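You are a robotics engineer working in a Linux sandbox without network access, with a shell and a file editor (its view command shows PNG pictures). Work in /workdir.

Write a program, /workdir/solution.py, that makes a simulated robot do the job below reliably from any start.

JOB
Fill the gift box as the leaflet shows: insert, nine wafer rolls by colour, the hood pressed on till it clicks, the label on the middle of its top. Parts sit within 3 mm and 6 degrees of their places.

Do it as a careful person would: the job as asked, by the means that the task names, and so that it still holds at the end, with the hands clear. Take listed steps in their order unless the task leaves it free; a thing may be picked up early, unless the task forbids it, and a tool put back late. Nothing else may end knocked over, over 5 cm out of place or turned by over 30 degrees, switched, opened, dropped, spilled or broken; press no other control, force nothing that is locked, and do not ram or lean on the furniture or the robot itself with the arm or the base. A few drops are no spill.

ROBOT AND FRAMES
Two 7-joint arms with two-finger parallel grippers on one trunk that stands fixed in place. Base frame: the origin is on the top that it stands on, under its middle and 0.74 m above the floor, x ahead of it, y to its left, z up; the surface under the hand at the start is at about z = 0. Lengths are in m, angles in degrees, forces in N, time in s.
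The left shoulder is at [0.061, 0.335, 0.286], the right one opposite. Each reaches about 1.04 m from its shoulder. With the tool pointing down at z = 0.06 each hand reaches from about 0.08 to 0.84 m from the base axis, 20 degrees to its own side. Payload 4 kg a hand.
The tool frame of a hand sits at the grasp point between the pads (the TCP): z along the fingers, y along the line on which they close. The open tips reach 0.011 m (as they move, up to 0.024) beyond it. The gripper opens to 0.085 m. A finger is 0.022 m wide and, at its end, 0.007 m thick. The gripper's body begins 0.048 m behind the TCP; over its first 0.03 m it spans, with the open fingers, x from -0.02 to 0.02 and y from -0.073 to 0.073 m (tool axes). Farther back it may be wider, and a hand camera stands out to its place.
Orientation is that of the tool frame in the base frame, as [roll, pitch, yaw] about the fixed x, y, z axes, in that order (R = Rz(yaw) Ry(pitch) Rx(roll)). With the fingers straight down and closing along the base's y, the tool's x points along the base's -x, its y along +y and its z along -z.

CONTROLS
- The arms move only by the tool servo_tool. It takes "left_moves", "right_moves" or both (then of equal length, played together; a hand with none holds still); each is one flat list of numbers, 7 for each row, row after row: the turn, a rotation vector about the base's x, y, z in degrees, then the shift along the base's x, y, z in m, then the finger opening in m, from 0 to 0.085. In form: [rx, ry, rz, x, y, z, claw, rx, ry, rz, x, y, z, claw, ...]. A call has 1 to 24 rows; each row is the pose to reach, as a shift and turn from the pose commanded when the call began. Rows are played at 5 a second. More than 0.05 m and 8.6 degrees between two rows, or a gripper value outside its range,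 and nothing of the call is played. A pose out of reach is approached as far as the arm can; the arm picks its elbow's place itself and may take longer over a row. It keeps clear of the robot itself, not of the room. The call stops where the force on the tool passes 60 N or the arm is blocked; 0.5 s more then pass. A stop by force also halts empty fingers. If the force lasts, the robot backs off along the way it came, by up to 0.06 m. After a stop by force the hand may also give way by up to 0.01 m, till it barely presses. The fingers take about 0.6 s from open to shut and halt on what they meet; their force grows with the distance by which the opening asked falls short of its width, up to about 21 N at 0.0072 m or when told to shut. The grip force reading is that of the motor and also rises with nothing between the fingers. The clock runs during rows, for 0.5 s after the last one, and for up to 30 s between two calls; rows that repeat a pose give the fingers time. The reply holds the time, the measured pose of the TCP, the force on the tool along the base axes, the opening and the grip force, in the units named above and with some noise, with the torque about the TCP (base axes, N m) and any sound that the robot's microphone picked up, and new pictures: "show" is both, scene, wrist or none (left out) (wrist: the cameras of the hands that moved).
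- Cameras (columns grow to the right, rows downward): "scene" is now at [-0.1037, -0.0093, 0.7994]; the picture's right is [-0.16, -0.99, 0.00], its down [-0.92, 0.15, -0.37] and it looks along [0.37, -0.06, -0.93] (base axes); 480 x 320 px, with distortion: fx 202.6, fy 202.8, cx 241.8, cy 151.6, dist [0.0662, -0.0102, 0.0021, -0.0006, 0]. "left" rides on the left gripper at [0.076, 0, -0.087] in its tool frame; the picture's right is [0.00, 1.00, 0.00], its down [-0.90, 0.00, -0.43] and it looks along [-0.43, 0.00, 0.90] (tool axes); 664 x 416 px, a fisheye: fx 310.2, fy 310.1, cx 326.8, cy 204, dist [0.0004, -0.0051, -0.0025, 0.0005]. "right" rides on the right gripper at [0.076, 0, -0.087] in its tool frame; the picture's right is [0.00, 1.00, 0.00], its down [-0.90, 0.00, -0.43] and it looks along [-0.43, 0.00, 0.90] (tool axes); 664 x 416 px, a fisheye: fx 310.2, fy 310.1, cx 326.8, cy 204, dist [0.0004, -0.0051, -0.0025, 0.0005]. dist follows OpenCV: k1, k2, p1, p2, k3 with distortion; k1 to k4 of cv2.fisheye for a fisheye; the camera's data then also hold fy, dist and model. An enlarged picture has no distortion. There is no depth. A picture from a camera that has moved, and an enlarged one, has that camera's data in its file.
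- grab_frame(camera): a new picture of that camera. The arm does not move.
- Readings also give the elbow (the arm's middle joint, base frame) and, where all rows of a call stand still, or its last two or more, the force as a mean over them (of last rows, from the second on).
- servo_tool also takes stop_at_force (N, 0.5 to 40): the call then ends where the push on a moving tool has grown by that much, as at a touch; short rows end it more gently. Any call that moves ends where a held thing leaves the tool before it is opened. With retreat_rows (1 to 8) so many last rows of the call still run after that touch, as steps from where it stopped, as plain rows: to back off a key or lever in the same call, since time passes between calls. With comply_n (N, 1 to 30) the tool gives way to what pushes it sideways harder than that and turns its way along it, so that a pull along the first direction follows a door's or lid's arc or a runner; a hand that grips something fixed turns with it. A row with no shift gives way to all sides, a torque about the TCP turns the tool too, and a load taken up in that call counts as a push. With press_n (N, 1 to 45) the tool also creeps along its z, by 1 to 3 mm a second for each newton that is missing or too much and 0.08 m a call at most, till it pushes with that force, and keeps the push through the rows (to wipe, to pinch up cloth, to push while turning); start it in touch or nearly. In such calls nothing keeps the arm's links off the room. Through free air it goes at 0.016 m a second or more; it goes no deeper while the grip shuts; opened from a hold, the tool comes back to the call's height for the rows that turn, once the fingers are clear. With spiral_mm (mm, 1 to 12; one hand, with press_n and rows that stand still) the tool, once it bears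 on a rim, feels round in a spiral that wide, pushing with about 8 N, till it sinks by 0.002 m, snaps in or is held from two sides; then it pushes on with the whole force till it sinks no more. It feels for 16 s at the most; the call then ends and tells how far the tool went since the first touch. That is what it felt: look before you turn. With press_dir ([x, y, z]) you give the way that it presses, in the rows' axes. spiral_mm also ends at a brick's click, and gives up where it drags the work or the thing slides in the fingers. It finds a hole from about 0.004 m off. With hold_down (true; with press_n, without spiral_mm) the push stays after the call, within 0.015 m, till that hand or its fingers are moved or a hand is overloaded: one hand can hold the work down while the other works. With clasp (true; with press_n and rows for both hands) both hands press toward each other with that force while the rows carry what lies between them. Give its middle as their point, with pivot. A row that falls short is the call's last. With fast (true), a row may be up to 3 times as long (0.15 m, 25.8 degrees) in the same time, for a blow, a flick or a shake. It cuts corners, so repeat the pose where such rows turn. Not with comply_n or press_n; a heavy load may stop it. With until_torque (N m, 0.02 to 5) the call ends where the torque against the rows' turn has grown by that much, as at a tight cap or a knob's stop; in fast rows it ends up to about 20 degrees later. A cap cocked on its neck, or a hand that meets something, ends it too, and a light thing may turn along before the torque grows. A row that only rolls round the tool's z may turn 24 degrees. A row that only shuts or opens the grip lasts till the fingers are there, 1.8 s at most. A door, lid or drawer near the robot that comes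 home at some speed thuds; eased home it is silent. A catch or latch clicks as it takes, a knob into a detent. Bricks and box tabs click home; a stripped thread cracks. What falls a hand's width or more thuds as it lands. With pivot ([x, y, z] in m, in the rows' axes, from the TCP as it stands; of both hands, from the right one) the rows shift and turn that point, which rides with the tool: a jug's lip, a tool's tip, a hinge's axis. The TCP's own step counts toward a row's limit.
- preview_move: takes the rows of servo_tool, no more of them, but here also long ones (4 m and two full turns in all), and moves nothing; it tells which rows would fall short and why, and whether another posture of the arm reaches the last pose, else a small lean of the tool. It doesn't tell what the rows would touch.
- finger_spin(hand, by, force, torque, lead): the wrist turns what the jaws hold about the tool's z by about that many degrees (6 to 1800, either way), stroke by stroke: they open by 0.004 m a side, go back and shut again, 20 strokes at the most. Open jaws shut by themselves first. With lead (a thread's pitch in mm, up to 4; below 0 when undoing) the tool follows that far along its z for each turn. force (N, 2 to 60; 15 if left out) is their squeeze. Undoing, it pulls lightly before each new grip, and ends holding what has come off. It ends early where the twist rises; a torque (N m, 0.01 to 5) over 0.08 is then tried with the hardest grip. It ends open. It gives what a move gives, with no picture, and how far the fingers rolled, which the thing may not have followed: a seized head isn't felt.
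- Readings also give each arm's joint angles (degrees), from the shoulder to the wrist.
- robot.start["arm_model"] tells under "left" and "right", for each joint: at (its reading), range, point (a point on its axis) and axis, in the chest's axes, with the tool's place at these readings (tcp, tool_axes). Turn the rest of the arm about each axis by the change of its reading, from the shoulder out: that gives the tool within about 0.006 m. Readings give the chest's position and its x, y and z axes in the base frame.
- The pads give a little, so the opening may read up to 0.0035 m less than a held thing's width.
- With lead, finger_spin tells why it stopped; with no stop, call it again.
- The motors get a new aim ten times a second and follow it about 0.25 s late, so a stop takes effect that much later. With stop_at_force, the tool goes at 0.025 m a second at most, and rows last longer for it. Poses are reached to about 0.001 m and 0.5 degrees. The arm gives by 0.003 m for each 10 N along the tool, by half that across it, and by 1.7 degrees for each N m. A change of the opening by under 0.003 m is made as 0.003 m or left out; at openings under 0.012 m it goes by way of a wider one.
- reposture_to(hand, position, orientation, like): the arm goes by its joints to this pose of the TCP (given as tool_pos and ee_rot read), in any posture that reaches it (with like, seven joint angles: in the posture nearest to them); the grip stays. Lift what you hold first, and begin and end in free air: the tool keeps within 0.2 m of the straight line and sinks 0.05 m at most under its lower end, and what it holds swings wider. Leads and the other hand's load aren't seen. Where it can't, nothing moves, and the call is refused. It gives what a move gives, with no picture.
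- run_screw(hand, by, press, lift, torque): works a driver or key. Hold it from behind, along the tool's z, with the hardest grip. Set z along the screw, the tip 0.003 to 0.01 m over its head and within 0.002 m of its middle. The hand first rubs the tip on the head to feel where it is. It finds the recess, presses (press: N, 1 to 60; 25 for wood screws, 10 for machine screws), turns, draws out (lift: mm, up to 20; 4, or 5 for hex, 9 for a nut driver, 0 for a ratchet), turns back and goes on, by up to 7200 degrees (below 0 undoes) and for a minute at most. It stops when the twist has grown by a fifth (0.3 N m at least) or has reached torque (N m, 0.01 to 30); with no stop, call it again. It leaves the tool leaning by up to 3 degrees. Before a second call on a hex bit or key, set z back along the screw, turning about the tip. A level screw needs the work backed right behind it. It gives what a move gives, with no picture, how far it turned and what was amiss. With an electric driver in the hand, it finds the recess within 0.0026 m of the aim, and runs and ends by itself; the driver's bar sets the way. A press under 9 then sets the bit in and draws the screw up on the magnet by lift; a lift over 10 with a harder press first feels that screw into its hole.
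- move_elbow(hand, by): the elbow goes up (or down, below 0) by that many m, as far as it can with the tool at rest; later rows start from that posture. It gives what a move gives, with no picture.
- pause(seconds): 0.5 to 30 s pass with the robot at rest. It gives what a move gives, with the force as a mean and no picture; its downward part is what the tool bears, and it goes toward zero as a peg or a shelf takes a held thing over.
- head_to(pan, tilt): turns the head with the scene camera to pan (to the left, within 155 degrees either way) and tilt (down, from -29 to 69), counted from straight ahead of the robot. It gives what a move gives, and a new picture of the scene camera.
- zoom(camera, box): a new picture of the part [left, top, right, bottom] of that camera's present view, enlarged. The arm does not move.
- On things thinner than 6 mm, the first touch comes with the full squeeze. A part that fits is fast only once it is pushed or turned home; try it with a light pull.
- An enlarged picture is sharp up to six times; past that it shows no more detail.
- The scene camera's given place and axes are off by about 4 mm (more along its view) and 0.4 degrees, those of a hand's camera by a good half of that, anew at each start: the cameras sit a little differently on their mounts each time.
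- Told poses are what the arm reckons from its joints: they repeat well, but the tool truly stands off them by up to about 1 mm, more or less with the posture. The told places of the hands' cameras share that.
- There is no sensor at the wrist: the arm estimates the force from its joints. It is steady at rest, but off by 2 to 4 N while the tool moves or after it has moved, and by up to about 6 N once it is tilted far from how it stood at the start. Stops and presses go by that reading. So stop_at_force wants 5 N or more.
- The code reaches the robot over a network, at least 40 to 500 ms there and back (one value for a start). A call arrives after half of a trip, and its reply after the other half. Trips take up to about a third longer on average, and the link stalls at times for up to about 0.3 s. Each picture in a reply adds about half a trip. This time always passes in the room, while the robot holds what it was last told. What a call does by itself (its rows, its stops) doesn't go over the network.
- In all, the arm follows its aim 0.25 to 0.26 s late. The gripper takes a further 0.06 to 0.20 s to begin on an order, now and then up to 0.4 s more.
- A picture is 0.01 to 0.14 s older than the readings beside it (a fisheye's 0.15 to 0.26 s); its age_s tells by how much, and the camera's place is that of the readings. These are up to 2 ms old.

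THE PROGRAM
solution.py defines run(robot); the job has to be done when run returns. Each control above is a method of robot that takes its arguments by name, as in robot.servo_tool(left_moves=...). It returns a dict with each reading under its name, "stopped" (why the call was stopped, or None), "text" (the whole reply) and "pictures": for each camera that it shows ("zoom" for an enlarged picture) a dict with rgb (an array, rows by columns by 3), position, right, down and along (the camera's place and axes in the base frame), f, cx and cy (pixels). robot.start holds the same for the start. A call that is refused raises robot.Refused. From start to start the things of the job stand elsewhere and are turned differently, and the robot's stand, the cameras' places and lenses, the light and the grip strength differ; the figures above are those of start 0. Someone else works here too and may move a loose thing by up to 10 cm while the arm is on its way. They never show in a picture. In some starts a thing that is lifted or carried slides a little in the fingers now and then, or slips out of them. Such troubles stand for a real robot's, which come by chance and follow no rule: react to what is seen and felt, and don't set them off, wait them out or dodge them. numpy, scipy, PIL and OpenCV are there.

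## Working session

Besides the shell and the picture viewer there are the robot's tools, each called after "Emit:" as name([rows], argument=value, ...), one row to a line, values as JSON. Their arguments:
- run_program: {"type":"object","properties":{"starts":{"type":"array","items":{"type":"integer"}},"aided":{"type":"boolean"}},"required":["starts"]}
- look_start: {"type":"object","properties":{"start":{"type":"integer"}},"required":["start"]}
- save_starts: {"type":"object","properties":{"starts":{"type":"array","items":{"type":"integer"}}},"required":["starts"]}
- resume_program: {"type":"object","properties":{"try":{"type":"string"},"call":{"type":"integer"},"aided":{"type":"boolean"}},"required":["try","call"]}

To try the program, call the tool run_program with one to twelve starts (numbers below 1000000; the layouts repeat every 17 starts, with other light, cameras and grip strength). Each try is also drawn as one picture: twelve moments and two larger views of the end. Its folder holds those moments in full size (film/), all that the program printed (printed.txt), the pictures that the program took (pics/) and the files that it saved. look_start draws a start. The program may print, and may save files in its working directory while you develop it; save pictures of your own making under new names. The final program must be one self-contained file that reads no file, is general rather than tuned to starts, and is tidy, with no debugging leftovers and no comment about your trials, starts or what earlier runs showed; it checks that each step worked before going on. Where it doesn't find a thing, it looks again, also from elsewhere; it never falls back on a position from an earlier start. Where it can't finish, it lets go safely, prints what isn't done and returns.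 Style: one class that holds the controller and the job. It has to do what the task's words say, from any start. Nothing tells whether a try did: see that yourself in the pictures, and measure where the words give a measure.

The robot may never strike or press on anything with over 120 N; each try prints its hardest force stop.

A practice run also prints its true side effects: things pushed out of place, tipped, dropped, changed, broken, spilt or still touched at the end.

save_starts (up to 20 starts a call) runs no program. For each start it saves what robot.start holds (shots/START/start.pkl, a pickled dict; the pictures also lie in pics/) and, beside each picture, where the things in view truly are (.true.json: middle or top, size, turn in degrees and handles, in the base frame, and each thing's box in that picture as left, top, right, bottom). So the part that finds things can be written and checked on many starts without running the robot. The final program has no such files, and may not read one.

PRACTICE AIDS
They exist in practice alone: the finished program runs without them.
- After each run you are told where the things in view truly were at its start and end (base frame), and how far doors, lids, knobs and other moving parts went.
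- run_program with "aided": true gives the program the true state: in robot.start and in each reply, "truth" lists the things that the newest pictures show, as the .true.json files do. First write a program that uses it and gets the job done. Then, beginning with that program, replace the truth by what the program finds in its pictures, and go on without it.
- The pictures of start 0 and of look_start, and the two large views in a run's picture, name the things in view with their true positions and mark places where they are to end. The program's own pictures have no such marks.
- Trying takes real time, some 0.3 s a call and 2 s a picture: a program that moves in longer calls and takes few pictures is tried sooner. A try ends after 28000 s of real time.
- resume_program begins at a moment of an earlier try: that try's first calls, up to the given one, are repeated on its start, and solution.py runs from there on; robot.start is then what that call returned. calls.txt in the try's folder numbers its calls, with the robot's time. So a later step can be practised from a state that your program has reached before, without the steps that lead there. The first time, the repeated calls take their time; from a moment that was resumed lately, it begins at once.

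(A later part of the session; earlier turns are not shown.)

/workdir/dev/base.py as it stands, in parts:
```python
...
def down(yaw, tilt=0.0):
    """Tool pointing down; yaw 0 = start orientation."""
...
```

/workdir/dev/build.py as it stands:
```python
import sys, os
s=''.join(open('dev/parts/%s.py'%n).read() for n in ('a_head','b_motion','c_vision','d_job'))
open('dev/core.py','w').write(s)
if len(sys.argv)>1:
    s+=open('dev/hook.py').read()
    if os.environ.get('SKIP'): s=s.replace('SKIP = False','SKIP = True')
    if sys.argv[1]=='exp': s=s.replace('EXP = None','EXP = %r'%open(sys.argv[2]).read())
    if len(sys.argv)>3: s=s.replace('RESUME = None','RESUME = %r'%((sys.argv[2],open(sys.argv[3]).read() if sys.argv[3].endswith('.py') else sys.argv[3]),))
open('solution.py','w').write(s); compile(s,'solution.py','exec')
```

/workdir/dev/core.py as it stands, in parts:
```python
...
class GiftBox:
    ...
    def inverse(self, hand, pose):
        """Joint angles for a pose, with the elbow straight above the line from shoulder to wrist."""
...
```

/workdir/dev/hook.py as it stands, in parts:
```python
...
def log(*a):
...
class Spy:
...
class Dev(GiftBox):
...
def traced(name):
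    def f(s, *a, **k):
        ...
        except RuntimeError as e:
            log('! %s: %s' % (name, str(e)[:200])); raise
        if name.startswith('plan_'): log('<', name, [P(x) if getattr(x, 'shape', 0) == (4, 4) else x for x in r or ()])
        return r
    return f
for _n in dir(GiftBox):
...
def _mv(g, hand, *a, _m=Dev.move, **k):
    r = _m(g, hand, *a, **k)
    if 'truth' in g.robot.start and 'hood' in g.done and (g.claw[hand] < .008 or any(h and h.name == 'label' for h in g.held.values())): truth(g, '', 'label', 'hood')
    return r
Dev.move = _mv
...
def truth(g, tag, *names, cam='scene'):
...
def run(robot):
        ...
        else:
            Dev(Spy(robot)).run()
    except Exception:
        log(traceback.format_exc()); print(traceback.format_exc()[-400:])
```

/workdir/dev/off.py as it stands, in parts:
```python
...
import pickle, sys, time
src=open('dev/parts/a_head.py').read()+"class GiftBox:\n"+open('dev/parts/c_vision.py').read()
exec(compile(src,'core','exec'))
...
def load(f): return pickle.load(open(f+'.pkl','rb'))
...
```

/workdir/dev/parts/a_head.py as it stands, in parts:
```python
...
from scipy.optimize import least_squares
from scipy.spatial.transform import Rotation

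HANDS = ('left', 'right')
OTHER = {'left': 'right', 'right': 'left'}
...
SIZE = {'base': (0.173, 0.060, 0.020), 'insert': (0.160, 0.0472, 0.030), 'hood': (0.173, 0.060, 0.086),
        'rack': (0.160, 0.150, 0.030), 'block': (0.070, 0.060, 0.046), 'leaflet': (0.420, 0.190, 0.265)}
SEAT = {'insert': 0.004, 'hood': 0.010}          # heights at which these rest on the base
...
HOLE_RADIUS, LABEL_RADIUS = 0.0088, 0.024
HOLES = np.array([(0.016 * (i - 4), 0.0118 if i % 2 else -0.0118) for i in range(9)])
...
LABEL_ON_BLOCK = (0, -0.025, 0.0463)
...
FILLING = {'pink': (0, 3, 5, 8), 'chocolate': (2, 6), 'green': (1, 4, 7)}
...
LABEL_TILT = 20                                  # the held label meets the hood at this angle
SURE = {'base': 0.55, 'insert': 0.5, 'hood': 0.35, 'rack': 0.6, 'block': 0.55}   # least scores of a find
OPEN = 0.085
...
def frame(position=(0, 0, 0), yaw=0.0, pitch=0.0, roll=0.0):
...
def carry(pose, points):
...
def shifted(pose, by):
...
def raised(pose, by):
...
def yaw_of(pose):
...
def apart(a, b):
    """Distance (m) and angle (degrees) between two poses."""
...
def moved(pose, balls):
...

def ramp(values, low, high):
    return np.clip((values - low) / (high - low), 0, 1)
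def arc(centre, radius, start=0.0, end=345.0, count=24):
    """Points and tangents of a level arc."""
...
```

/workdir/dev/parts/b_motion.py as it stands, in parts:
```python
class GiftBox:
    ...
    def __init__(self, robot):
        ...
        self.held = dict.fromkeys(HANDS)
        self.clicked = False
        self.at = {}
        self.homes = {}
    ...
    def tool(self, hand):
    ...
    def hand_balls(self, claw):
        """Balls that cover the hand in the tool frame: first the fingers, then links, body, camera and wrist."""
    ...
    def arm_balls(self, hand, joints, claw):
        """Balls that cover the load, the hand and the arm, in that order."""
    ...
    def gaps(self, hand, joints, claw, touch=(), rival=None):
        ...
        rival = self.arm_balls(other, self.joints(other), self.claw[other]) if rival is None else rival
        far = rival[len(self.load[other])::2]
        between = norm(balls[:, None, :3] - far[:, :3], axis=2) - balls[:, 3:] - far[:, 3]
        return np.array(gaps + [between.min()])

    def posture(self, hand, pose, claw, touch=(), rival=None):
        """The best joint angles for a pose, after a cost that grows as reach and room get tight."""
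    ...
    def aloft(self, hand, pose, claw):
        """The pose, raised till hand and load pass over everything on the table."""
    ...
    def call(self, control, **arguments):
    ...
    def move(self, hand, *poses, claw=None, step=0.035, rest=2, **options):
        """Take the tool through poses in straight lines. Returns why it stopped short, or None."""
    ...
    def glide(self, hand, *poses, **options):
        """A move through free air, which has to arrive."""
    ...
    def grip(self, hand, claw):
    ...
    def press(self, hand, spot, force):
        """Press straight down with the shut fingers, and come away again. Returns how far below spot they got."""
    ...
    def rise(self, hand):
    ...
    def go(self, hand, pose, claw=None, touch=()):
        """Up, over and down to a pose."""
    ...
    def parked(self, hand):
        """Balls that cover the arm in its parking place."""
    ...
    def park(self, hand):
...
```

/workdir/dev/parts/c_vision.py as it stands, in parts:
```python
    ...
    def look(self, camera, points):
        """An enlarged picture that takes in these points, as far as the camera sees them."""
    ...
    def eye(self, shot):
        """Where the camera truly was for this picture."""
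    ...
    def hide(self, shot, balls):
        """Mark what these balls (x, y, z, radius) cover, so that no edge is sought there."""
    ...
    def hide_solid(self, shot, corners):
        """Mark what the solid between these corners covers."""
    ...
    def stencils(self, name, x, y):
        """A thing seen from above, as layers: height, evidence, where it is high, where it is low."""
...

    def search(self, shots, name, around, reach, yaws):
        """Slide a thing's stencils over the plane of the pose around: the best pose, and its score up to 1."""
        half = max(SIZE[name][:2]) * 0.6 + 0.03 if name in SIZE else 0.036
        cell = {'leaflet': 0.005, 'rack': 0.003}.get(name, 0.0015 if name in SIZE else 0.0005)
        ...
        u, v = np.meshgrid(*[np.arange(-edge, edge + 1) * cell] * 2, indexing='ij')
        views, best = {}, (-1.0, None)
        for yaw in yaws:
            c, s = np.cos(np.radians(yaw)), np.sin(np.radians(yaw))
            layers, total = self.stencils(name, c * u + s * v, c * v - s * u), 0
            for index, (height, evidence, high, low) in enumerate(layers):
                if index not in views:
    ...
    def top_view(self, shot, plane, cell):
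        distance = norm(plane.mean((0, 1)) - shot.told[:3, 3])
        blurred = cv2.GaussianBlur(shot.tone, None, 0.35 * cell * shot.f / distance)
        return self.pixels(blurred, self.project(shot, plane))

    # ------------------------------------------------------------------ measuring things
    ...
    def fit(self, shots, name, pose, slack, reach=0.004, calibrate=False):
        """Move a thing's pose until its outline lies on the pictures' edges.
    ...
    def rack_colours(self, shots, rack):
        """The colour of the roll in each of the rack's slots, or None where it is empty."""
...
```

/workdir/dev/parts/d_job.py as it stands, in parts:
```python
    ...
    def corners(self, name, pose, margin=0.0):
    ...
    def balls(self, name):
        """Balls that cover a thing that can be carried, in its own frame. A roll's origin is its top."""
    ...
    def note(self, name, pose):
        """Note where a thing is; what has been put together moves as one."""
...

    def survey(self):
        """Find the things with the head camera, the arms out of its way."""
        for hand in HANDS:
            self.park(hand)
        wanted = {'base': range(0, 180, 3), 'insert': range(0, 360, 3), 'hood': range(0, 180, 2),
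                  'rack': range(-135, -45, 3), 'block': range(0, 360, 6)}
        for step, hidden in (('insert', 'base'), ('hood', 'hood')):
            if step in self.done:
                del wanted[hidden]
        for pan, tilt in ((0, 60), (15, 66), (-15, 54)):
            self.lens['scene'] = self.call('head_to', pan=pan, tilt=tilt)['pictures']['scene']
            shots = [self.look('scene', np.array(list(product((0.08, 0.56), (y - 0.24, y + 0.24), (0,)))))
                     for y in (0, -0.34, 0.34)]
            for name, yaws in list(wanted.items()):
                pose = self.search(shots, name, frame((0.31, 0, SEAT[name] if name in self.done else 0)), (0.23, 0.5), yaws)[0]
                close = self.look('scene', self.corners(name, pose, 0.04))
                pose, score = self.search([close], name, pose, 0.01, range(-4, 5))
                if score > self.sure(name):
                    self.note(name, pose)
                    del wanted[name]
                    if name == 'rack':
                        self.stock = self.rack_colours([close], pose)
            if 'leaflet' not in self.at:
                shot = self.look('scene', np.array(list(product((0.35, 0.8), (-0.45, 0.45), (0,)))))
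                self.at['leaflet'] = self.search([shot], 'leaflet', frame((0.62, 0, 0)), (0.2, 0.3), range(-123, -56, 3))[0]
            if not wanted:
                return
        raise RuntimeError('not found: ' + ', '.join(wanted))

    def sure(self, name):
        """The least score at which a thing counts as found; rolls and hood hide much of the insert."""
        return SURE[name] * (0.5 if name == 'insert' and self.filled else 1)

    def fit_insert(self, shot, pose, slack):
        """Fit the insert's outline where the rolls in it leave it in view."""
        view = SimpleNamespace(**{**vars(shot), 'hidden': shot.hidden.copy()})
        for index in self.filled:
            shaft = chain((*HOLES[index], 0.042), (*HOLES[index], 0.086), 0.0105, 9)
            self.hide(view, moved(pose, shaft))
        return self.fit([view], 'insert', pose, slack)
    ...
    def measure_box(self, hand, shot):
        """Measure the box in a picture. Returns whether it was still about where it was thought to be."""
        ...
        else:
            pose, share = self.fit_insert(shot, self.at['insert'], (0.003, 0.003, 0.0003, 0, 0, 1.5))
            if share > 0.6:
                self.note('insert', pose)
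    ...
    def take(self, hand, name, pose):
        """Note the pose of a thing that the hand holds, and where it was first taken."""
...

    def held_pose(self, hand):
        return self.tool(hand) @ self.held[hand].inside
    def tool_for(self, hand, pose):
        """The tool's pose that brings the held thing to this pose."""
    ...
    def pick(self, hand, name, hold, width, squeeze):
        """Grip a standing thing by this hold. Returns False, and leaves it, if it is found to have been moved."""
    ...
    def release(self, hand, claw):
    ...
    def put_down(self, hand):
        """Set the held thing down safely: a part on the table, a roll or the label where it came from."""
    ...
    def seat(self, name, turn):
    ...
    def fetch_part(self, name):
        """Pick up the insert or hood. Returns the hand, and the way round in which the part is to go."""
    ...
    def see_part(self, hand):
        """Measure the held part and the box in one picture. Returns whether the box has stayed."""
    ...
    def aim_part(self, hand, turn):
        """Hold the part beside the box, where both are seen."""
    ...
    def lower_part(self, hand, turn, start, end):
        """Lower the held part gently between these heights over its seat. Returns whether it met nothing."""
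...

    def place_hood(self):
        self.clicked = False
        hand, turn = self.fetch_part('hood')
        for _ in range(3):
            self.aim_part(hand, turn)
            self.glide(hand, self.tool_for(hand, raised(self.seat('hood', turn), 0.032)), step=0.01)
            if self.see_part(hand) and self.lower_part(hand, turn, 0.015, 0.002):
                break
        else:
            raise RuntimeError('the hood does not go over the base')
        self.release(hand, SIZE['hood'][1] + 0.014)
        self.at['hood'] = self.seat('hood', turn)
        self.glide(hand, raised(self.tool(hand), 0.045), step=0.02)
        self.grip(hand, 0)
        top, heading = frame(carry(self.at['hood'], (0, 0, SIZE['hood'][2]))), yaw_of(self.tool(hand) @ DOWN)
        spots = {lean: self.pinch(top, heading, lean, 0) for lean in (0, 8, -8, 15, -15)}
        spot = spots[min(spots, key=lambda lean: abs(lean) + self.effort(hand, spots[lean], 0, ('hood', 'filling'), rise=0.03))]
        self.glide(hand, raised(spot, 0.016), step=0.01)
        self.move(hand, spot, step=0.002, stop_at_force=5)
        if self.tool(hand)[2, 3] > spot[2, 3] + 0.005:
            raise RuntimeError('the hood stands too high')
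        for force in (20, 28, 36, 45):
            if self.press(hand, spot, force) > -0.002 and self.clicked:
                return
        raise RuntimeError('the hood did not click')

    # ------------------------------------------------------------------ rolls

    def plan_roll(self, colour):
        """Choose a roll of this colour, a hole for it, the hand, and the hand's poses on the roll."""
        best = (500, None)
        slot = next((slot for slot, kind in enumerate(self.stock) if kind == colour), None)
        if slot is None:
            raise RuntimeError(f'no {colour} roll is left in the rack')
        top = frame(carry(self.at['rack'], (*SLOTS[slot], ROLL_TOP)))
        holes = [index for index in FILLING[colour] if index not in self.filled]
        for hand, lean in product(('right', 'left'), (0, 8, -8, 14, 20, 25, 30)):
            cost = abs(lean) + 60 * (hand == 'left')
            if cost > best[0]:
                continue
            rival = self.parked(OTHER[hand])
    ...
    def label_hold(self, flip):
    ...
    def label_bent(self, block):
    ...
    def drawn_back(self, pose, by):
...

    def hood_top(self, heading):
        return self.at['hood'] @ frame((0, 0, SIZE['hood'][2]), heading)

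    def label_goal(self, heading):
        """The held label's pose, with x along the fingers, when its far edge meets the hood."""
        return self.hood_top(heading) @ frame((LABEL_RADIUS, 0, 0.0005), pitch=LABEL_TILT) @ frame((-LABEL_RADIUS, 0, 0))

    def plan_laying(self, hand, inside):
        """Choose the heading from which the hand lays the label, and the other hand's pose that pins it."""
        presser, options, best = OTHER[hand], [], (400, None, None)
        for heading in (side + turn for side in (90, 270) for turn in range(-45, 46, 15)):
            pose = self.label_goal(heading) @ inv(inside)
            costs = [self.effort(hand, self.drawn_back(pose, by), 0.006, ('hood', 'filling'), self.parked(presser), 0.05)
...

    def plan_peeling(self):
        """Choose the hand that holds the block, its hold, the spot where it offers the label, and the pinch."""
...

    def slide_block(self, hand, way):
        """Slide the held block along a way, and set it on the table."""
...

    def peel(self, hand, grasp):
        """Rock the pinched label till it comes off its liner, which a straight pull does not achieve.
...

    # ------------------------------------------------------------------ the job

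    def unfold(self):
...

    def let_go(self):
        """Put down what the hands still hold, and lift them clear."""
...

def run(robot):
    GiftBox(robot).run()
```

View /tmp/m.png

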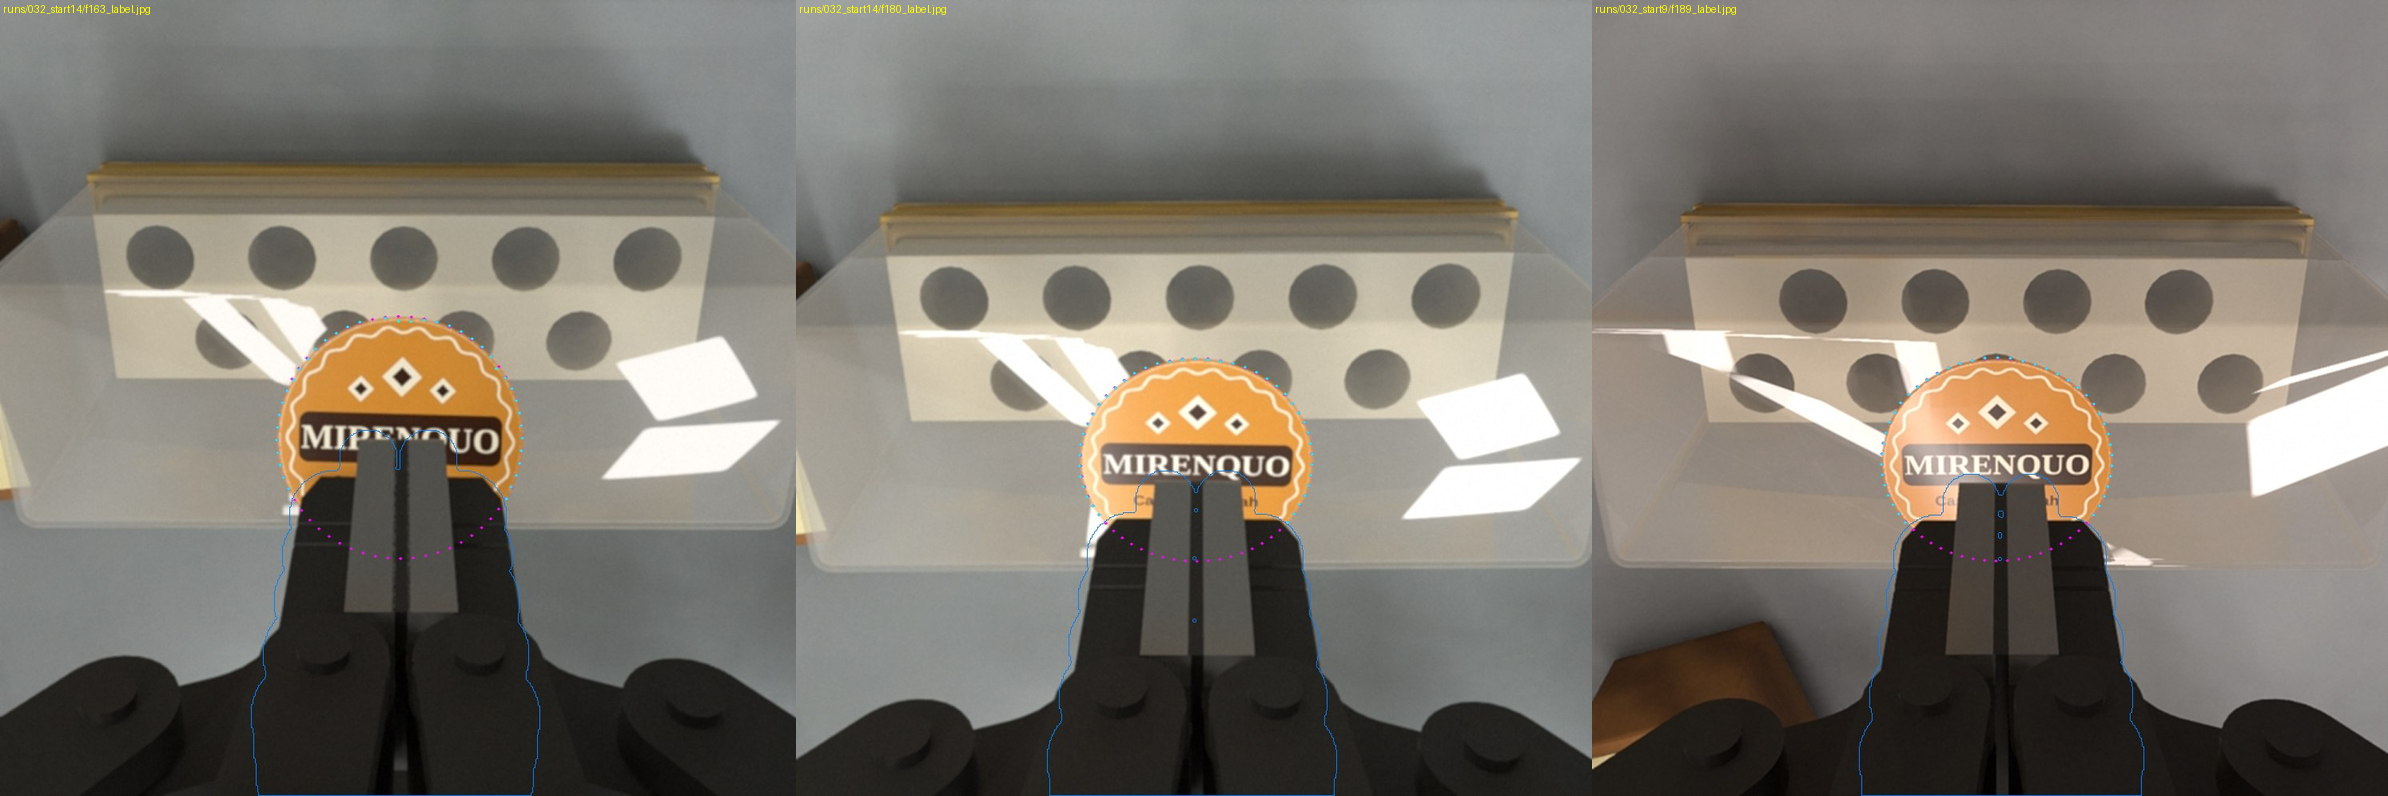

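```bash
cd /workdir; python - <<'E'
def sub(p, a, b, new, keep_end=True):
    s=open(p).read(); i=s.index(a); j=s.index(b,i) if b else len(s)
    open(p,'w').write(s[:i]+new+s[j:])
def rep(p, a, b):
    s=open(p).read(); assert s.count(a)==1,(a,s.count(a)); open(p,'w').write(s.replace(a,b))
V='dev/parts/c_vision.py'; J='dev/parts/d_job.py'; M='dev/parts/b_motion.py'; H='dev/parts/a_head.py'
rep(V,'''    def search(self, shots, name, around, reach, yaws):
        """Slide a thing's stencils over the plane of the pose around: the best pose, and its score up to 1."""
''','''    def search(self, shots, name, around, reach, yaws):
        """Slide a thing's stencils over the plane of the pose around: the best pose, and its score up to 1."""
''')
rep(V,'''        views, best = {}, (-1.0, None)
''','''        views, best, barred = {}, (-1.0, None), False
        if name == 'hood':                       # the base's rim looks like the hood's band
            spots = carry(inv(self.at['base']) @ around, plane[edge:-edge, edge:-edge])
            barred = (abs(spots[..., :2]) < np.array(SIZE['base'][:2]) / 2 + 0.025).all(2)
''')
rep(V,'''            layers, total = self.stencils(name, c * u + s * v, c * v - s * u), 0
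''','''            layers, total = self.stencils(name, c * u + s * v, c * v - s * u), -1.0 * barred
''')
rep(V,'''        blurred = cv2.GaussianBlur(shot.tone, None, 0.35 * cell * shot.f / distance)
''','''        blurred = cv2.GaussianBlur(shot.tone, None, 0.35 * cell * shot.f / distance)
        blurred[shot.hidden > 0.5] = np.nan
''')
sub(J,"    def survey(self):","    def fit_insert(",'''    def survey(self):
        """Find the things with the head camera, the arms out of its way."""
        for hand in HANDS:
            self.park(hand)
        wanted = {'base': range(0, 180, 3), 'insert': range(0, 360, 3), 'hood': range(0, 180, 2),
                  'rack': range(-135, -45, 3), 'block': range(0, 360, 6)}
        for name, hidden in (('base', 'insert' in self.done), ('hood', 'hood' in self.done), ('block', self.peeled)):
            if hidden:
                del wanted[name]
        for pan, tilt in ((0, 60), (15, 66), (-15, 54)):
            self.lens['scene'] = self.call('head_to', pan=pan, tilt=tilt)['pictures']['scene']
            shots = [self.look('scene', np.array(list(product((0.08, 0.56), (y - 0.24, y + 0.24), (0,)))))
                     for y in (0, -0.34, 0.34)]
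            for name, yaws in list(wanted.items()):
                if name == 'hood' and 'base' not in self.at:
                    continue
                middle = frame((0.31, 0, SEAT[name] if name in self.done else 0))
                pose = self.search(shots, name, middle, (0.23, 0.5), yaws)[0]
                close = self.look('scene', self.corners(name, pose, 0.04))
                pose, score = self.search([close], name, pose, 0.01, range(-4, 5))
                if score > self.sure(name):
                    self.note(name, pose)
                    del wanted[name]
                    if name == 'rack':
                        self.stock = self.rack_colours([close], pose)
            if 'leaflet' not in self.at:
                shot = self.look('scene', np.array(list(product((0.35, 0.8), (-0.45, 0.45), (0,)))))
                self.at['leaflet'] = self.search([shot], 'leaflet', frame((0.62, 0, 0)), (0.2, 0.3), range(-123, -56, 3))[0]
            if not wanted:
                return
        missing = [name for name in wanted if name not in self.at]
        if missing:
            raise RuntimeError('not found: ' + ', '.join(missing))

    def sure(self, name):
        """The least score at which a thing counts as found; a few rolls make the insert harder to tell."""
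        return SURE[name] * (0.6 if name == 'insert' and 0 < len(self.filled) < len(HOLES) else 1)

''')
rep(J,'''            pose, share = self.fit_insert(shot, self.at['insert'], (0.003, 0.003, 0.0003, 0, 0, 1.5))
''','''            level = frame((*self.at['insert'][:2, 3], SEAT['insert']), yaw_of(self.at['insert']))
            pose, share = self.fit_insert(shot, level, (0.003, 0.003, 0.0003, 0, 0, 1.5))
''')
rep(M,"        self.clicked = False\n","        self.clicked = self.peeled = False\n")
# hood: two steps
sub(J,"    def place_hood(self):","    # ------------------------------------------------------------------ rolls",'''    def place_hood(self):
        hand, turn = self.fetch_part('hood')
        self.clicked = False
        for _ in range(3):
            self.aim_part(hand, turn)
            self.glide(hand, self.tool_for(hand, raised(self.seat('hood', turn), 0.032)), step=0.01)
            if self.see_part(hand) and self.lower_part(hand, turn, 0.015, 0.002):
                break
        else:
            raise RuntimeError('the hood does not go over the base')
        self.release(hand, SIZE['hood'][1] + 0.014)
        self.at['hood'] = self.seat('hood', turn)

    def hood_top(self, heading=0):
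        return self.at['hood'] @ frame((0, 0, SIZE['hood'][2]), heading)

    def hover(self):
        """Bring a shut hand over the hood's middle and measure the box. Returns the hand and its hold there."""
        for _ in range(3):
            top, choices = self.hood_top(), []
            for hand, lean, yaw in product(HANDS, (0, 8, -8, 15, -15), range(0, 360, 45)):
                hold = self.pinch(np.eye(4), yaw, lean, 0)
                distance, angle = apart(top @ hold, self.tool(hand))
                effort = self.effort(hand, top @ hold, 0, ('hood', 'filling'), self.parked(OTHER[hand]), 0.07)
                choices.append((effort + abs(lean) + 10 * (yaw % 180 != 90) + 50 * distance + 0.03 * angle, hand, hold))
            _, hand, hold = min(choices, key=lambda choice: choice[0])
            self.park(OTHER[hand])
            self.go(hand, raised(top @ hold, 0.07), 0)
            shot = self.look(hand, self.corners('base', self.at['base'], 0.01))
            if 'label' in self.done:
                self.hide_solid(shot, carry(top, self.balls('label')[:, :3] * 1.4))
            if self.measure_box(hand, shot):
                return hand, hold
        raise RuntimeError('the box does not stay in its place')

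    def press_hood(self):
        hand, hold = self.hover()
        spot = self.hood_top() @ hold
        self.glide(hand, raised(spot, 0.018), step=0.01)
        self.move(hand, spot, step=0.002, stop_at_force=5)
        if self.tool(hand)[2, 3] > spot[2, 3] + 0.005:
            raise RuntimeError('the hood stands too high')
        for force in (20, 28, 36, 45):
            if self.press(hand, spot, force) > -0.002 and self.clicked:
                return
        raise RuntimeError('the hood did not click')

''')
rep(J,'''    def hood_top(self, heading):
        return self.at['hood'] @ frame((0, 0, SIZE['hood'][2]), heading)

''','')
sub(J,"    def label_goal(self","    def plan_laying",'''    def label_goal(self, heading):
        """The held label's pose, with x along the fingers, when its far edge meets the hood.

        It lies a little beyond the middle, since pinning the edge bends the label and draws it back.
        """
        edge = frame((LABEL_RADIUS + 0.0022, 0, 0.0003), pitch=LABEL_TILT)
        return self.hood_top(heading) @ edge @ frame((-LABEL_RADIUS, 0, 0))

''')
sub(J,"    def plan_peeling(self):","    def slide_block(",'''    def peeling_cost(self, hand, flip, spot, rival):
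        """The cost of pinching the label beside the other arm, and how far to draw it back before lifting it."""
        bent = self.label_bent(spot)
        grasp, label = bent @ self.label_hold(flip), moved(bent, self.balls('label'))
        for back in (0.07, 0.095, 0.12):
            shift = self.drawn_back(grasp, back) @ inv(grasp)
            swept = np.concatenate([moved(raised(shift, up), label) for up in np.arange(0.02, 0.13, 0.02)])
            if between(swept, rival) > 0.01:
                way = [raised(self.drawn_back(grasp, by), up) for by, up in product((0, back), (0, 0.02))]
                way += [self.aloft(hand, way[2], 0.016), grasp @ frame(yaw=18), grasp @ frame(yaw=-18)]
                return max(self.posture(hand, pose, 0.016, ('block',), rival)[0] for pose in way), back
        return np.inf, None

    def plan_peeling(self):
        """Choose the hand that holds the block, its hold, the spot where it offers the label, and the pinch."""
        home, width, best = self.at['block'], SIZE['block'][0], (400, None)
        spots = sorted(((300 * np.hypot(x, y) + 0.15 * abs(turn), frame(home[:3, 3] + (x, y, 0), yaw_of(home) + turn))
                        for x, y, turn in product((0, -0.03, -0.06), np.arange(-4, 5) * 0.03, range(-120, 121, 20))),
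                       key=lambda spot: spot[0])
        for holder in HANDS:
            hand, holds = OTHER[holder], []
            for yaw, lean, back in product((-90, 90), (0, 10, -10, 20, -20), (-0.014, -0.004, 0.006)):
                hold = self.pinch(frame((0, back, 0.02)), yaw, lean, width)
                effort = self.effort(holder, home @ hold, OPEN, ('block',), self.parked(hand))
                holds.append((abs(lean) + 600 * (back + 0.014) + effort, hold))
            holds.sort(key=lambda hold: hold[0])
            for flip in (90, -90):
                laying = self.plan_laying(hand, inv(self.label_hold(flip)))[0]
                for moving, spot in spots:
                    cost, grasp = laying + moving, self.label_bent(spot) @ self.label_hold(flip)
                    if cost + holds[0][0] > best[0] or cost + holds[0][0] + self.effort(
                            hand, grasp, 0.016, ('block',), self.parked(holder), 0.08) > best[0]:
                        continue
                    for holding, hold in holds[:12]:
                        effort, joints = self.posture(holder, spot @ hold, width, ('block',), self.parked(hand))
                        if cost + holding + effort < best[0]:
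                            peeling, back = self.peeling_cost(hand, flip, spot, self.arm_balls(holder, joints, width))
                            if cost + holding + effort + peeling < best[0]:
                                total = cost + holding + peeling + self.slide_cost(holder, hold, spot)
                                best = min(best, (total, (holder, hold, spot, flip, back)), key=lambda choice: choice[0])
        if best[1] is None:
            raise RuntimeError('the hands find no way to peel the label off')
        return best[1]

''')
sub(J,"    def peel(self","    # ------------------------------------------------------------------ the job",'''    def return_block(self, hand):
        """Slide the held block back to where it first stood, and leave it."""
        home, now = self.homes['block'], self.held_pose(hand)
        self.park(OTHER[hand])
        self.slide_block(hand, self.slide_way(home, frame(now[:3, 3] * (1, 1, 0), yaw_of(now)))[::-1])
        self.at['block'] = home
        self.release(hand, OPEN)
        self.rise(hand)

    def peel(self, hand, grasp):
        """Rock the pinched label till it comes off its liner, which a straight pull does not achieve.

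        While it sticks, each tilt pries the fingers apart. It is kept lifted, so that it can't stick again.
        """
        for angle, side in product((6, 8, 11, 14, 17, 20, 24, 30), (1, -1, 1, -1)):
            rocked = raised(grasp, 0.0022 + 0.00015 * angle) @ frame(yaw=side * angle)
            if self.move(hand, rocked, rest=3):
                break
            self.aim[hand] = rocked[:3, 3]
            if self.reading[hand + '_finger_gap'] < 0.0009:
                return self.glide(hand, raised(rocked, 0.004), raised(grasp, 0.016), step=0.004)
        raise RuntimeError('the label does not come off')

    def fetch_label(self):
        """Peel the label off while the other hand holds its block. Returns the hand that has the label."""
        for _ in range(5):
            holder, hold, spot, flip, back = self.plan_peeling()
            if self.pick(holder, 'block', hold, SIZE['block'][0], 0.008):
                break
        else:
            raise RuntimeError('the block does not stay in its place')
        hand, pinch = OTHER[holder], self.label_hold(flip)
        self.slide_block(holder, self.slide_way(self.held_pose(holder), spot))
        self.go(hand, self.aloft(hand, self.drawn_back(self.label_bent(spot) @ pinch, back), 0.016), 0.016)
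        label = self.find_label(hand, spot @ frame(LABEL_ON_BLOCK), 0.012)[0]
        grasp = self.label_bent(label @ inv(frame(LABEL_ON_BLOCK))) @ pinch
        self.glide(hand, self.drawn_back(grasp, back), self.drawn_back(grasp, 0.03), step=0.015)
        try:
            if self.move(hand, grasp, step=0.005, stop_at_force=10):
                raise RuntimeError('the fingers met something on the way to the label')
            self.grip(hand, 0)
            self.peel(hand, grasp)
        except RuntimeError:
            self.move(hand, self.tool(hand), claw=0.012, rest=4)
            self.move(hand, self.drawn_back(grasp, back), step=0.005)
            raise
        self.take(hand, 'label', self.tool(hand) @ inv(pinch))
        self.peeled = True
        self.glide(hand, raised(self.drawn_back(grasp, back), 0.02), step=0.01, rest=0)
        self.return_block(holder)
        return hand

    def find_label(self, hand, guess, reach, around=np.zeros((0, 3))):
        """Measure the label near a pose, in a picture that also takes in these points around it."""
        other = OTHER[hand]
        shot = self.look(hand, np.r_[around, carry(guess, self.balls('label')[:, :3] * 2)])
        self.hide(shot, moved(self.tool(other), self.hand_balls(self.claw[other]) + (0, 0, 0, 0.003)))
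        pose, score = self.search([shot], 'label', guess, reach, [0])
        pose, share = self.fit([shot], 'label', pose, (0.002, 0.002, 0.001, 0, 0, 0), 0.0025)
        if score < 0.15 or score + share < 0.85:
            raise RuntimeError('the label is not where it should be')
        return pose, shot

    def see_label(self, presser, guess, reach):
        """Measure the label near a pose, and the box, in one picture of the pressing hand."""
        pose, shot = self.find_label(presser, guess, reach, self.corners('base', self.at['base'], 0.01))
        self.hide_solid(shot, carry(pose, self.balls('label')[:, :3] * 1.25))
        return pose, self.measure_box(presser, shot)

    def place_label(self):
        """Lay the label on the hood: its glue holds it to the lower finger, so the other hand pins it down."""
        hand = next((hand for hand in HANDS if self.holds(hand) == 'label'), None) or self.fetch_label()
        presser = OTHER[hand]
        for _ in range(3):
            self.park(presser)
            _, heading, pin = self.plan_laying(hand, self.held[hand].inside)
            if heading is None:
                raise RuntimeError('the hands cannot meet over the hood')
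            self.go(hand, self.aloft(hand, self.tool_for(hand, self.label_goal(heading)), 0))
            self.go(presser, raised(self.hood_top(heading) @ pin, 0.12), 0)
            label, stayed = self.see_label(presser, self.held_pose(hand), 0.015)
            if stayed:
                break
        else:
            raise RuntimeError('the box does not stay in its place')
        # The two arms' readings differ a little, so the label is steered by what the pressing hand sees.
        for height in (0.004, 0):
            way = raised(self.label_goal(heading), height)[:3, 3] - label[:3, 3]
            self.glide(hand, shifted(self.tool(hand), way), step=0.008)
            label = shifted(label, way)
            if height:
                self.glide(presser, raised(self.hood_top(heading) @ pin, 0.06), step=0.02)
                label = self.see_label(presser, label, 0.005)[0]
        self.glide(presser, raised(self.hood_top(heading) @ pin, 0.008), step=0.01)
        self.move(presser, rest=9, press_n=10, hold_down=True, press_dir=[0, 0, -1])
        self.move(hand, raised(self.tool(hand), 0.003), claw=0.007, rest=3)
        self.move(hand, self.drawn_back(self.tool(hand), 0.014), step=0.002, rest=0)
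        self.move(hand, raised(self.drawn_back(self.tool(hand), 0.026), 0.004), step=0.005, rest=0)
        self.move(presser, raised(self.tool(presser), 0.035), step=0.005)
        self.glide(presser, raised(self.hood_top(heading) @ pin, 0.06), step=0.02)
        self.grip(hand, 0)
        self.see_label(presser, self.hood_top(heading), 0.012)
        self.release(hand, 0.007)

    def press_label(self):
        """Press the label down all over, and see that it lies on the middle of the hood."""
        hand, hold = self.hover()
        for spot in arc((0, 0, 0), 0.013, 0, 270, 4)[0]:
            self.press(hand, self.hood_top() @ frame(spot) @ hold, 10)
        self.glide(hand, raised(self.hood_top() @ hold, 0.07), step=0.02)
        off = apart(self.see_label(hand, self.hood_top(), 0.012)[0], self.hood_top())[0]
        if off > 0.003:
            print(f'The label lies {off * 1000:.1f} mm off the middle of the hood.')

''')
sub(J,"    def let_go(self):","def run(robot):",'''    def let_go(self, keep=None):
        """Put down what the hands still hold, but for the thing to keep, and lift them clear."""
        for hand in sorted(HANDS, key=lambda hand: self.holds(hand) == 'block'):
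            if self.holds(hand) == 'block':
                self.return_block(hand)
            elif self.holds(hand) not in (None, keep):
                self.put_down(hand)
            elif not self.holds(hand) and (self.held[hand] or self.claw[hand] < 0.02):
                self.release(hand, min(self.claw[hand] + 0.012, OPEN))
            self.rise(hand)

    def attempt(self, step, *arguments):
        """Do a step, beginning anew with a look around each time it goes wrong. Returns whether it is done."""
        for tries in range(4):
            try:
                if tries or not self.at:
                    self.let_go(keep='label')
                    self.survey()
                step(*arguments)
                return True
            except (RuntimeError, self.robot.Refused) as trouble:
                print(f'Trouble: {trouble}.')
        return False

    def run(self):
        steps = {'left camera': (self.calibrate, 'left'), 'right camera': (self.calibrate, 'right'),
                 'insert': (self.place_insert,),
                 **{colour + ' rolls': (self.place_rolls, colour) for colour in FILLING},
                 'hood': (self.place_hood,), 'pressing the hood': (self.press_hood,),
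                 'label': (self.place_label,), 'pressing the label': (self.press_label,)}
        self.unfold()
        for name, step in steps.items():
            if not self.attempt(*step):
                break
            self.done.append(name)
        with suppress(RuntimeError, self.robot.Refused):
            self.let_go()
            for hand in HANDS:
                self.park(hand)
        undone = [name for name in steps if name not in self.done]
        print('Not done: ' + ', '.join(undone) if undone else 'The gift box is filled, shut and labelled.')


''')
rep(J,'''    def held_pose(self, hand):''','''    def holds(self, hand):
        """The name of the thing that is still between the fingers, or None. The label is too thin to be felt."""
        held = self.held[hand]
        if held and (held.name == 'label' or self.reading[hand + '_finger_gap'] > self.claw[hand] + 0.0005):
            return held.name
        return None

    def held_pose(self, hand):''')
rep(M,'''        far = rival[len(self.load[other])::2]
        between = norm(balls[:, None, :3] - far[:, :3], axis=2) - balls[:, 3:] - far[:, 3]
        return np.array(gaps + [between.min()])
''','''        return np.array(gaps + [between(balls, rival[len(self.load[other])::2])])
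''')
rep(H,'''def ramp(values''','''def between(balls, others):
    """The least distance between two sets of balls."""
    return (cdist(balls[:, :3], others[:, :3]) - balls[:, 3:] - others[:, 3]).min()


def ramp(values''')
rep(H,"from scipy.spatial.transform","from scipy.spatial.distance import cdist\nfrom scipy.spatial.transform")
E
python dev/build.py; cat dev/p6.py; grep -n "g 1[0-9]\.[0-9]" runs/019_start9/log.txt | head -5 | cut -c1-160
```

```text
exec(open('dev/sim.py').read())
for i in [int(a) for a in sys.argv[1:]] or range(17):
    g=layout(i); parked(g); g.stock=[]; g.filled=set(range(9)); g.at['insert']=g.seat('insert',0); g.at['hood']=g.seat('hood',0)
    t=time.time()
    try: holder,hold,spot,flip=g.plan_peeling()
    except RuntimeError as e: print(i,e); continue
    t=time.time()-t; home=g.at['block']; hand=OTHER[holder]
    c,heading,pin=g.plan_laying(hand,inv(g.label_hold(flip)))
    ch,q=g.posture(holder,spot@hold,.07,('block',),g.parked(hand)); rival=g.arm_balls(holder,q,.07); grasp=g.label_bent(spot)@g.label_hold(flip)
    cp,qp=g.posture(hand,grasp,.016,('block',),rival)
    print('%2d holder %s yaw %4.0f lean %3d back %.0f move'%(i,holder[0],yaw_of(hold@DOWN),lean_of(hold),1000*carry(hold,(0,0,g.tip(.07)))[1]),((spot-home)[:2,3]*100).round(),'turn %4.0f flip %d'%((yaw_of(spot)-yaw_of(home)+180)%360-180,flip),'home %.0f slide %.0f pinch %.0f'%(g.effort(holder,home@hold,OPEN,('block',),g.parked(hand)),g.slide_cost(holder,hold,spot),cp),qp.round(),'lay %.0f head %d'%(c,heading),'%.0fs'%t,flush=True)
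116:  #68 154s ser r [268.1, -268.9, 101.1] [-179.8, 7.9, 15.3] F [-0.8, 1.1, 0.8] g 13.6 3.0   
117:  #69 156s ser r [268.4, -268.8, 136.3] [-179.8, 7.8, 15.3] F [-1.2, 1.3, 1.1] g 13.6 3.1   
120:  #70 157s ser r [267.9, -268.9, 221.9] [-179.8, 7.8, 15.2] F [-1.0, 0.3, -1.0] g 13.6 2.8   
122:  #71 160s rep r [261.6, -43.8, 222.0] [-179.8, 7.9, 62.3] F [-0.7, 0.0, -0.5] g 13.6 3.1 [54, 16, -1, 103, 1, 67, 6]  
123:  #72 161s ser r [261.6, -43.7, 221.9] [-179.7, 7.7, 62.3] F [0.9, 1.0, -0.3] g 13.6 3.0   
```

```bash
cd /workdir; cat > dev/ed.py <<'E'
def sub(p, a, b, new):
    s=open(p).read(); i=s.index(a); j=s.index(b,i) if b else len(s)
    open(p,'w').write(s[:i]+new+s[j:])
def rep(p, a, b):
    s=open(p).read(); assert s.count(a)==1,(a,s.count(a)); open(p,'w').write(s.replace(a,b))
V='dev/parts/c_vision.py'; J='dev/parts/d_job.py'; M='dev/parts/b_motion.py'; H='dev/parts/a_head.py'; K='dev/hook.py'
E
python - <<'E'
exec(open('dev/ed.py').read())
rep(J," + 10 * (yaw % 180 != 90) + 50 * distance"," + 50 * distance")
rep(J,"        self.peeled = True\n","        self.held[hand].home, self.peeled = self.label_bent(self.homes['block']), True\n")
rep(J,"for spot in arc((0, 0, 0), 0.013, 0, 270, 4)[0]:","for spot in ((0, 0, 0), *arc((0, 0, 0), 0.014, 0, 270, 4)[0]):")
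rep(J,'''        with suppress(RuntimeError, self.robot.Refused):
            self.let_go()
            for hand in HANDS:
                self.park(hand)
''','''        with suppress(RuntimeError, self.robot.Refused):
            self.let_go()
        for hand in HANDS:
            with suppress(RuntimeError, self.robot.Refused):
                self.park(hand)
''')
# dev hook: truth at troubles, verdict at the end
rep(K,"            log('! %s: %s' % (name, str(e)[:200])); raise\n","""            log('! %s: %s' % (name, str(e)[:200]))
            if name.startswith(('place_', 'press_')) and name != 'place_rolls' and 'truth' in s.robot.start: truth(s, 'trouble', 'box', 'insert', 'hood', 'label', 'rack', 'wafer')
            raise
""")
rep(K,"""    if 'truth' in g.robot.start and 'hood' in g.done and (g.claw[hand] < .008 or any(h and h.name == 'label' for h in g.held.values())): truth(g, '', 'label', 'hood')
""","""    if 'truth' in g.robot.start and 'pressing the hood' in g.done and 'label' not in g.done and g.peeled and (g.claw[hand] < .008) and k.get('step', 1) < .011: truth(g, '', 'gift label', 'hood')
""")
rep(K,"            Dev(Spy(robot)).run()\n","""            g = Dev(Spy(robot)); g.run()
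            if 'truth' in robot.start: verdict(g)
""")
rep(K,"def run(robot):","""def verdict(g):
    T = g.robot.grab_frame(camera='scene')['truth']; pickle.dump(T, open('end.pkl', 'wb')); d = {t['name']: t for t in T}
    if 'gift box base' not in d: return log('V no base')
    b = d['gift box base']; B = frame([*b['centre'][:2], 0], b['yaw']); out = []
    for n in ('holed insert', 'clear hood', 'gift label'):
        if n in d: out.append('%s %s y%d t%d' % (n[-5:], np.round(carry(inv(B), d[n]['centre'])*1000, 1), (d[n]['yaw']-b['yaw']+90) % 180-90, d[n]['tilt']))
    out.append('rolls ' + ' '.join('%s%d/%d/%d/t%d' % (t['name'][0], *np.round(carry(inv(B), t['centre'])*1000), t['tilt']) for t in sorted(T, key=lambda t: carry(inv(B), t['centre'])[0]) if 'wafer' in t['name']))
    log('V', ' | '.join(out), 'time', g.reading['time'])
def run(robot):""")
s=open('dev/p6.py').read().replace("holder,hold,spot,flip=","holder,hold,spot,flip,back=").replace("'%.0fs'%t","'back',back,'%.0fs'%t"); open('dev/p6.py','w').write(s)
E
python dev/build.py; python - <<'E'
import pickle,glob
d=pickle.load(open(sorted(glob.glob('/workdir/runs/019_start9/z*.pkl'))[-1],'rb'))
print([t['name'] for t in d['truth']])
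E
(python dev/p6.py 0 1 2 3 4 5 6 7 8 > /tmp/a.txt &  python dev/p6.py 9 10 11 12 13 14 15 16 > /tmp/b.txt; wait); cat /tmp/a.txt /tmp/b.txt | sed -E 's/\[ *-?[0-9]+\. +-?[0-9]+\. +-?[0-9]+\. .*\] lay/lay/' | cut -c1-170
```

```text
['gift box base', 'holed insert', 'pink wafer roll', 'pink wafer roll', 'pink wafer roll', 'pink wafer roll', 'chocolate wafer roll', 'chocolate wafer roll', 'green wafer roll', 'green wafer roll', 'green wafer roll', 'gift label', 'clear hood', 'tea towel', 'roll rack', 'label block']
 0 holder r yaw   90 lean   0 back -4 move [0. 0.] turn  -60 flip 90 home 16 slide 25 pinch 26 lay 74 head 120 back 0.12 7s
 1 holder l yaw  -90 lean   0 back -4 move [0. 0.] turn  100 flip -90 home 16 slide 23 pinch 28 lay 35 head 90 back 0.095 8s
 2 holder r yaw  -90 lean   0 back -4 move [0. 0.] turn -100 flip 90 home 16 slide 23 pinch 25 lay 35 head 270 back 0.095 5s
3 the hands find no way to peel the label off
 4 holder r yaw  -90 lean   0 back -4 move [0. 0.] turn -100 flip 90 home 16 slide 23 pinch 24 lay 36 head 90 back 0.095 11s
 5 holder r yaw   90 lean   0 back -4 move [0. 3.] turn  -60 flip 90 home 17 slide 26 pinch 24 lay 75 head 60 back 0.12 11s
 6 holder r yaw   90 lean   0 back -4 move [0. 0.] turn  -80 flip 90 home 16 slide 29 pinch 24 lay 83 head 300 back 0.12 6s
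 7 holder l yaw  -90 lean   0 back -4 move [-3. -3.] turn  100 flip -90 home 32 slide 47 pinch 28 lay 75 head 240 back 0.095 4s
 8 holder l yaw   90 lean -10 back -14 move [0. 0.] turn   80 flip -90 home 20 slide 34 pinch 23 lay 38 head 90 back 0.12 5s
 9 holder r yaw   90 lean   0 back -4 move [0. 0.] turn  -60 flip 90 home 16 slide 24 pinch 25 lay 36 head 270 back 0.12 18s
10 holder r yaw   90 lean -10 back -14 move [0. 9.] turn  -80 flip 90 home 29 slide 39 pinch 21 lay 58 head 75 back 0.12 13s
11 holder r yaw   90 lean   0 back -4 move [0. 0.] turn  -60 flip 90 home 16 slide 24 pinch 26 lay 58 head 105 back 0.12 6s
12 holder l yaw  -90 lean   0 back -4 move [0. 0.] turn  100 flip 90 home 16 slide 23 pinch 34 lay 61 head 105 back 0.095 9s
13 holder r yaw   90 lean   0 back -4 move [0. 0.] turn -100 flip 90 home 16 slide 28 pinch 33 lay 34 head 90 back 0.12 7s
14 holder r yaw   90 lean   0 back 6 move [ 0. 12.] turn  -60 flip 90 home 39 slide 35 pinch 19 lay 35 head 270 back 0.12 15s
15 holder r yaw   90 lean   0 back -4 move [0. 0.] turn  -80 flip -90 home 16 slide 38 pinch 24 lay 39 head 90 back 0.12 9s
16 holder r yaw   90 lean   0 back -4 move [0. 0.] turn  -40 flip 90 home 16 slide 23 pinch 25 lay 56 head 75 back 0.12 14s
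```

```bash
cd /workdir; cat > dev/p7.py <<'E'
exec(open('dev/sim.py').read())
from collections import Counter
for i in range(17):
    g=layout(i); print(i,' '.join('%s(%d,%d,%d)'%(n[:3],*(g.at[n][:2,3]*1000),yaw_of(g.at[n])) for n in ('base','insert','hood','rack','block','leaflet')))
for i in [3,14]:
    g=layout(i); parked(g); g.stock=[]; g.filled=set(range(9)); g.at['insert']=g.seat('insert',0); g.at['hood']=g.seat('hood',0)
    home=g.at['block']
    for hand in HANDS:
        print(i,hand,'hold',[round(g.effort(hand,home@g.pinch(frame((0,b,.02)),y,0,.07),OPEN,('block',),g.parked(OTHER[hand]))) if g.inverse(hand,home@g.pinch(frame((0,b,.02)),y,0,.07)) else None for y in (-90,90) for b in (-.014,-.004,.006)])
        for flip in (90,-90):
            lay=g.plan_laying(hand,inv(g.label_hold(flip)))[0]
            ok=[(x,y,t) for x,y,t in product((0,-3,-6),range(-12,13,3),range(-180,180,20)) if g.effort(hand,g.label_bent(frame(home[:3,3]+(x/100,y/100,0),yaw_of(home)+t))@g.label_hold(flip),.016,('block',),g.parked(OTHER[hand]),.08)<400]
            print('   picker',hand,flip,'lay',round(lay),len(ok),sorted(Counter(o[2] for o in ok).items()))
E
python dev/p7.py
```

```text
0 bas(246,-3,116) ins(193,294,-115) hoo(309,214,-92) rac(265,-220,-89) blo(410,97,-104) lea(580,-1,-88)
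1 bas(293,-139,40) ins(230,103,-94) hoo(376,118,-70) rac(315,-320,-89) blo(446,-31,-89) lea(632,-25,-89)
2 bas(245,10,-46) ins(216,294,-84) hoo(298,275,-92) rac(265,-220,-89) blo(386,66,-66) lea(590,-71,-89)
3 bas(212,-76,-91) ins(136,199,-96) hoo(263,188,-85) rac(215,-270,-89) blo(323,18,-74) lea(521,-157,-85)
4 bas(277,-93,157) ins(235,137,-52) hoo(353,225,88) rac(315,-270,-89) blo(435,8,-75) lea(620,-55,-86)
5 bas(265,66,-173) ins(194,294,-105) hoo(336,305,132) rac(265,-120,-89) blo(408,154,-95) lea(562,38,-92)
6 bas(229,-49,-75) ins(140,191,-68) hoo(279,232,-96) rac(212,-267,-88) blo(357,55,-99) lea(528,-85,-86)
7 bas(215,-3,-112) ins(171,254,84) hoo(285,233,-102) rac(214,-261,-89) blo(352,-12,-94) lea(503,-75,-89)
8 bas(241,13,17) ins(204,194,99) hoo(336,245,-88) rac(256,-221,-94) blo(428,41,-85) lea(586,-23,-89)
9 bas(311,-84,-28) ins(245,183,78) hoo(350,142,-99) rac(315,-320,-89) blo(474,11,-99) lea(644,-21,-89)
10 bas(269,12,178) ins(202,268,119) hoo(338,235,-82) rac(265,-220,-89) blo(412,32,-96) lea(567,-2,-88)
11 bas(272,4,122) ins(213,228,81) hoo(338,246,-98) rac(265,-220,-89) blo(406,69,-105) lea(573,10,-94)
12 bas(241,54,9) ins(180,302,-87) hoo(334,293,-36) rac(265,-120,-89) blo(412,151,-103) lea(585,195,-88)
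13 bas(197,14,137) ins(162,322,79) hoo(281,342,102) rac(215,-170,-89) blo(368,107,-81) lea(528,86,-88)
14 bas(320,41,-9) ins(243,205,-96) hoo(356,249,-92) rac(312,-221,-89) blo(459,46,-91) lea(608,-6,-91)
15 bas(237,52,152) ins(188,314,65) hoo(331,282,-92) rac(265,-170,-89) blo(401,86,-91) lea(572,-21,-86)
16 bas(287,-141,-175) ins(267,55,150) hoo(362,189,171) rac(315,-320,-89) blo(427,6,-123) lea(643,-189,-89)
3 left hold [26, 20, 17, 37, 36, 31]
   picker left 90 lay 400 56 [(-180, 7), (-160, 12), (-140, 16), (-120, 18), (-100, 2), (160, 1)]
   picker left -90 lay 400 50 [(-180, 5), (-160, 10), (-140, 15), (-120, 18), (-100, 2)]
3 right hold [26, 20, 17, 37, 36, 31]
   picker right 90 lay 400 15 [(-80, 1), (80, 7), (100, 7)]
   picker right -90 lay 400 14 [(-80, 1), (80, 5), (100, 8)]
14 left hold [58, 56, 66, 51, 37, 39]
   picker left 90 lay 35 52 [(-120, 9), (-100, 14), (-80, 16), (-60, 1), (0, 1), (20, 3), (40, 4), (60, 4)]
   picker left -90 lay 35 41 [(-120, 3), (-100, 11), (-80, 16), (-60, 1), (20, 2), (40, 4), (60, 4)]
14 right hold [59, 56, 66, 51, 37, 39]
   picker right 90 lay 56 20 [(-40, 5), (-20, 1), (0, 1), (80, 9), (100, 4)]
   picker right -90 lay 56 30 [(-40, 6), (-20, 2), (0, 1), (80, 9), (100, 10), (120, 2)]
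```

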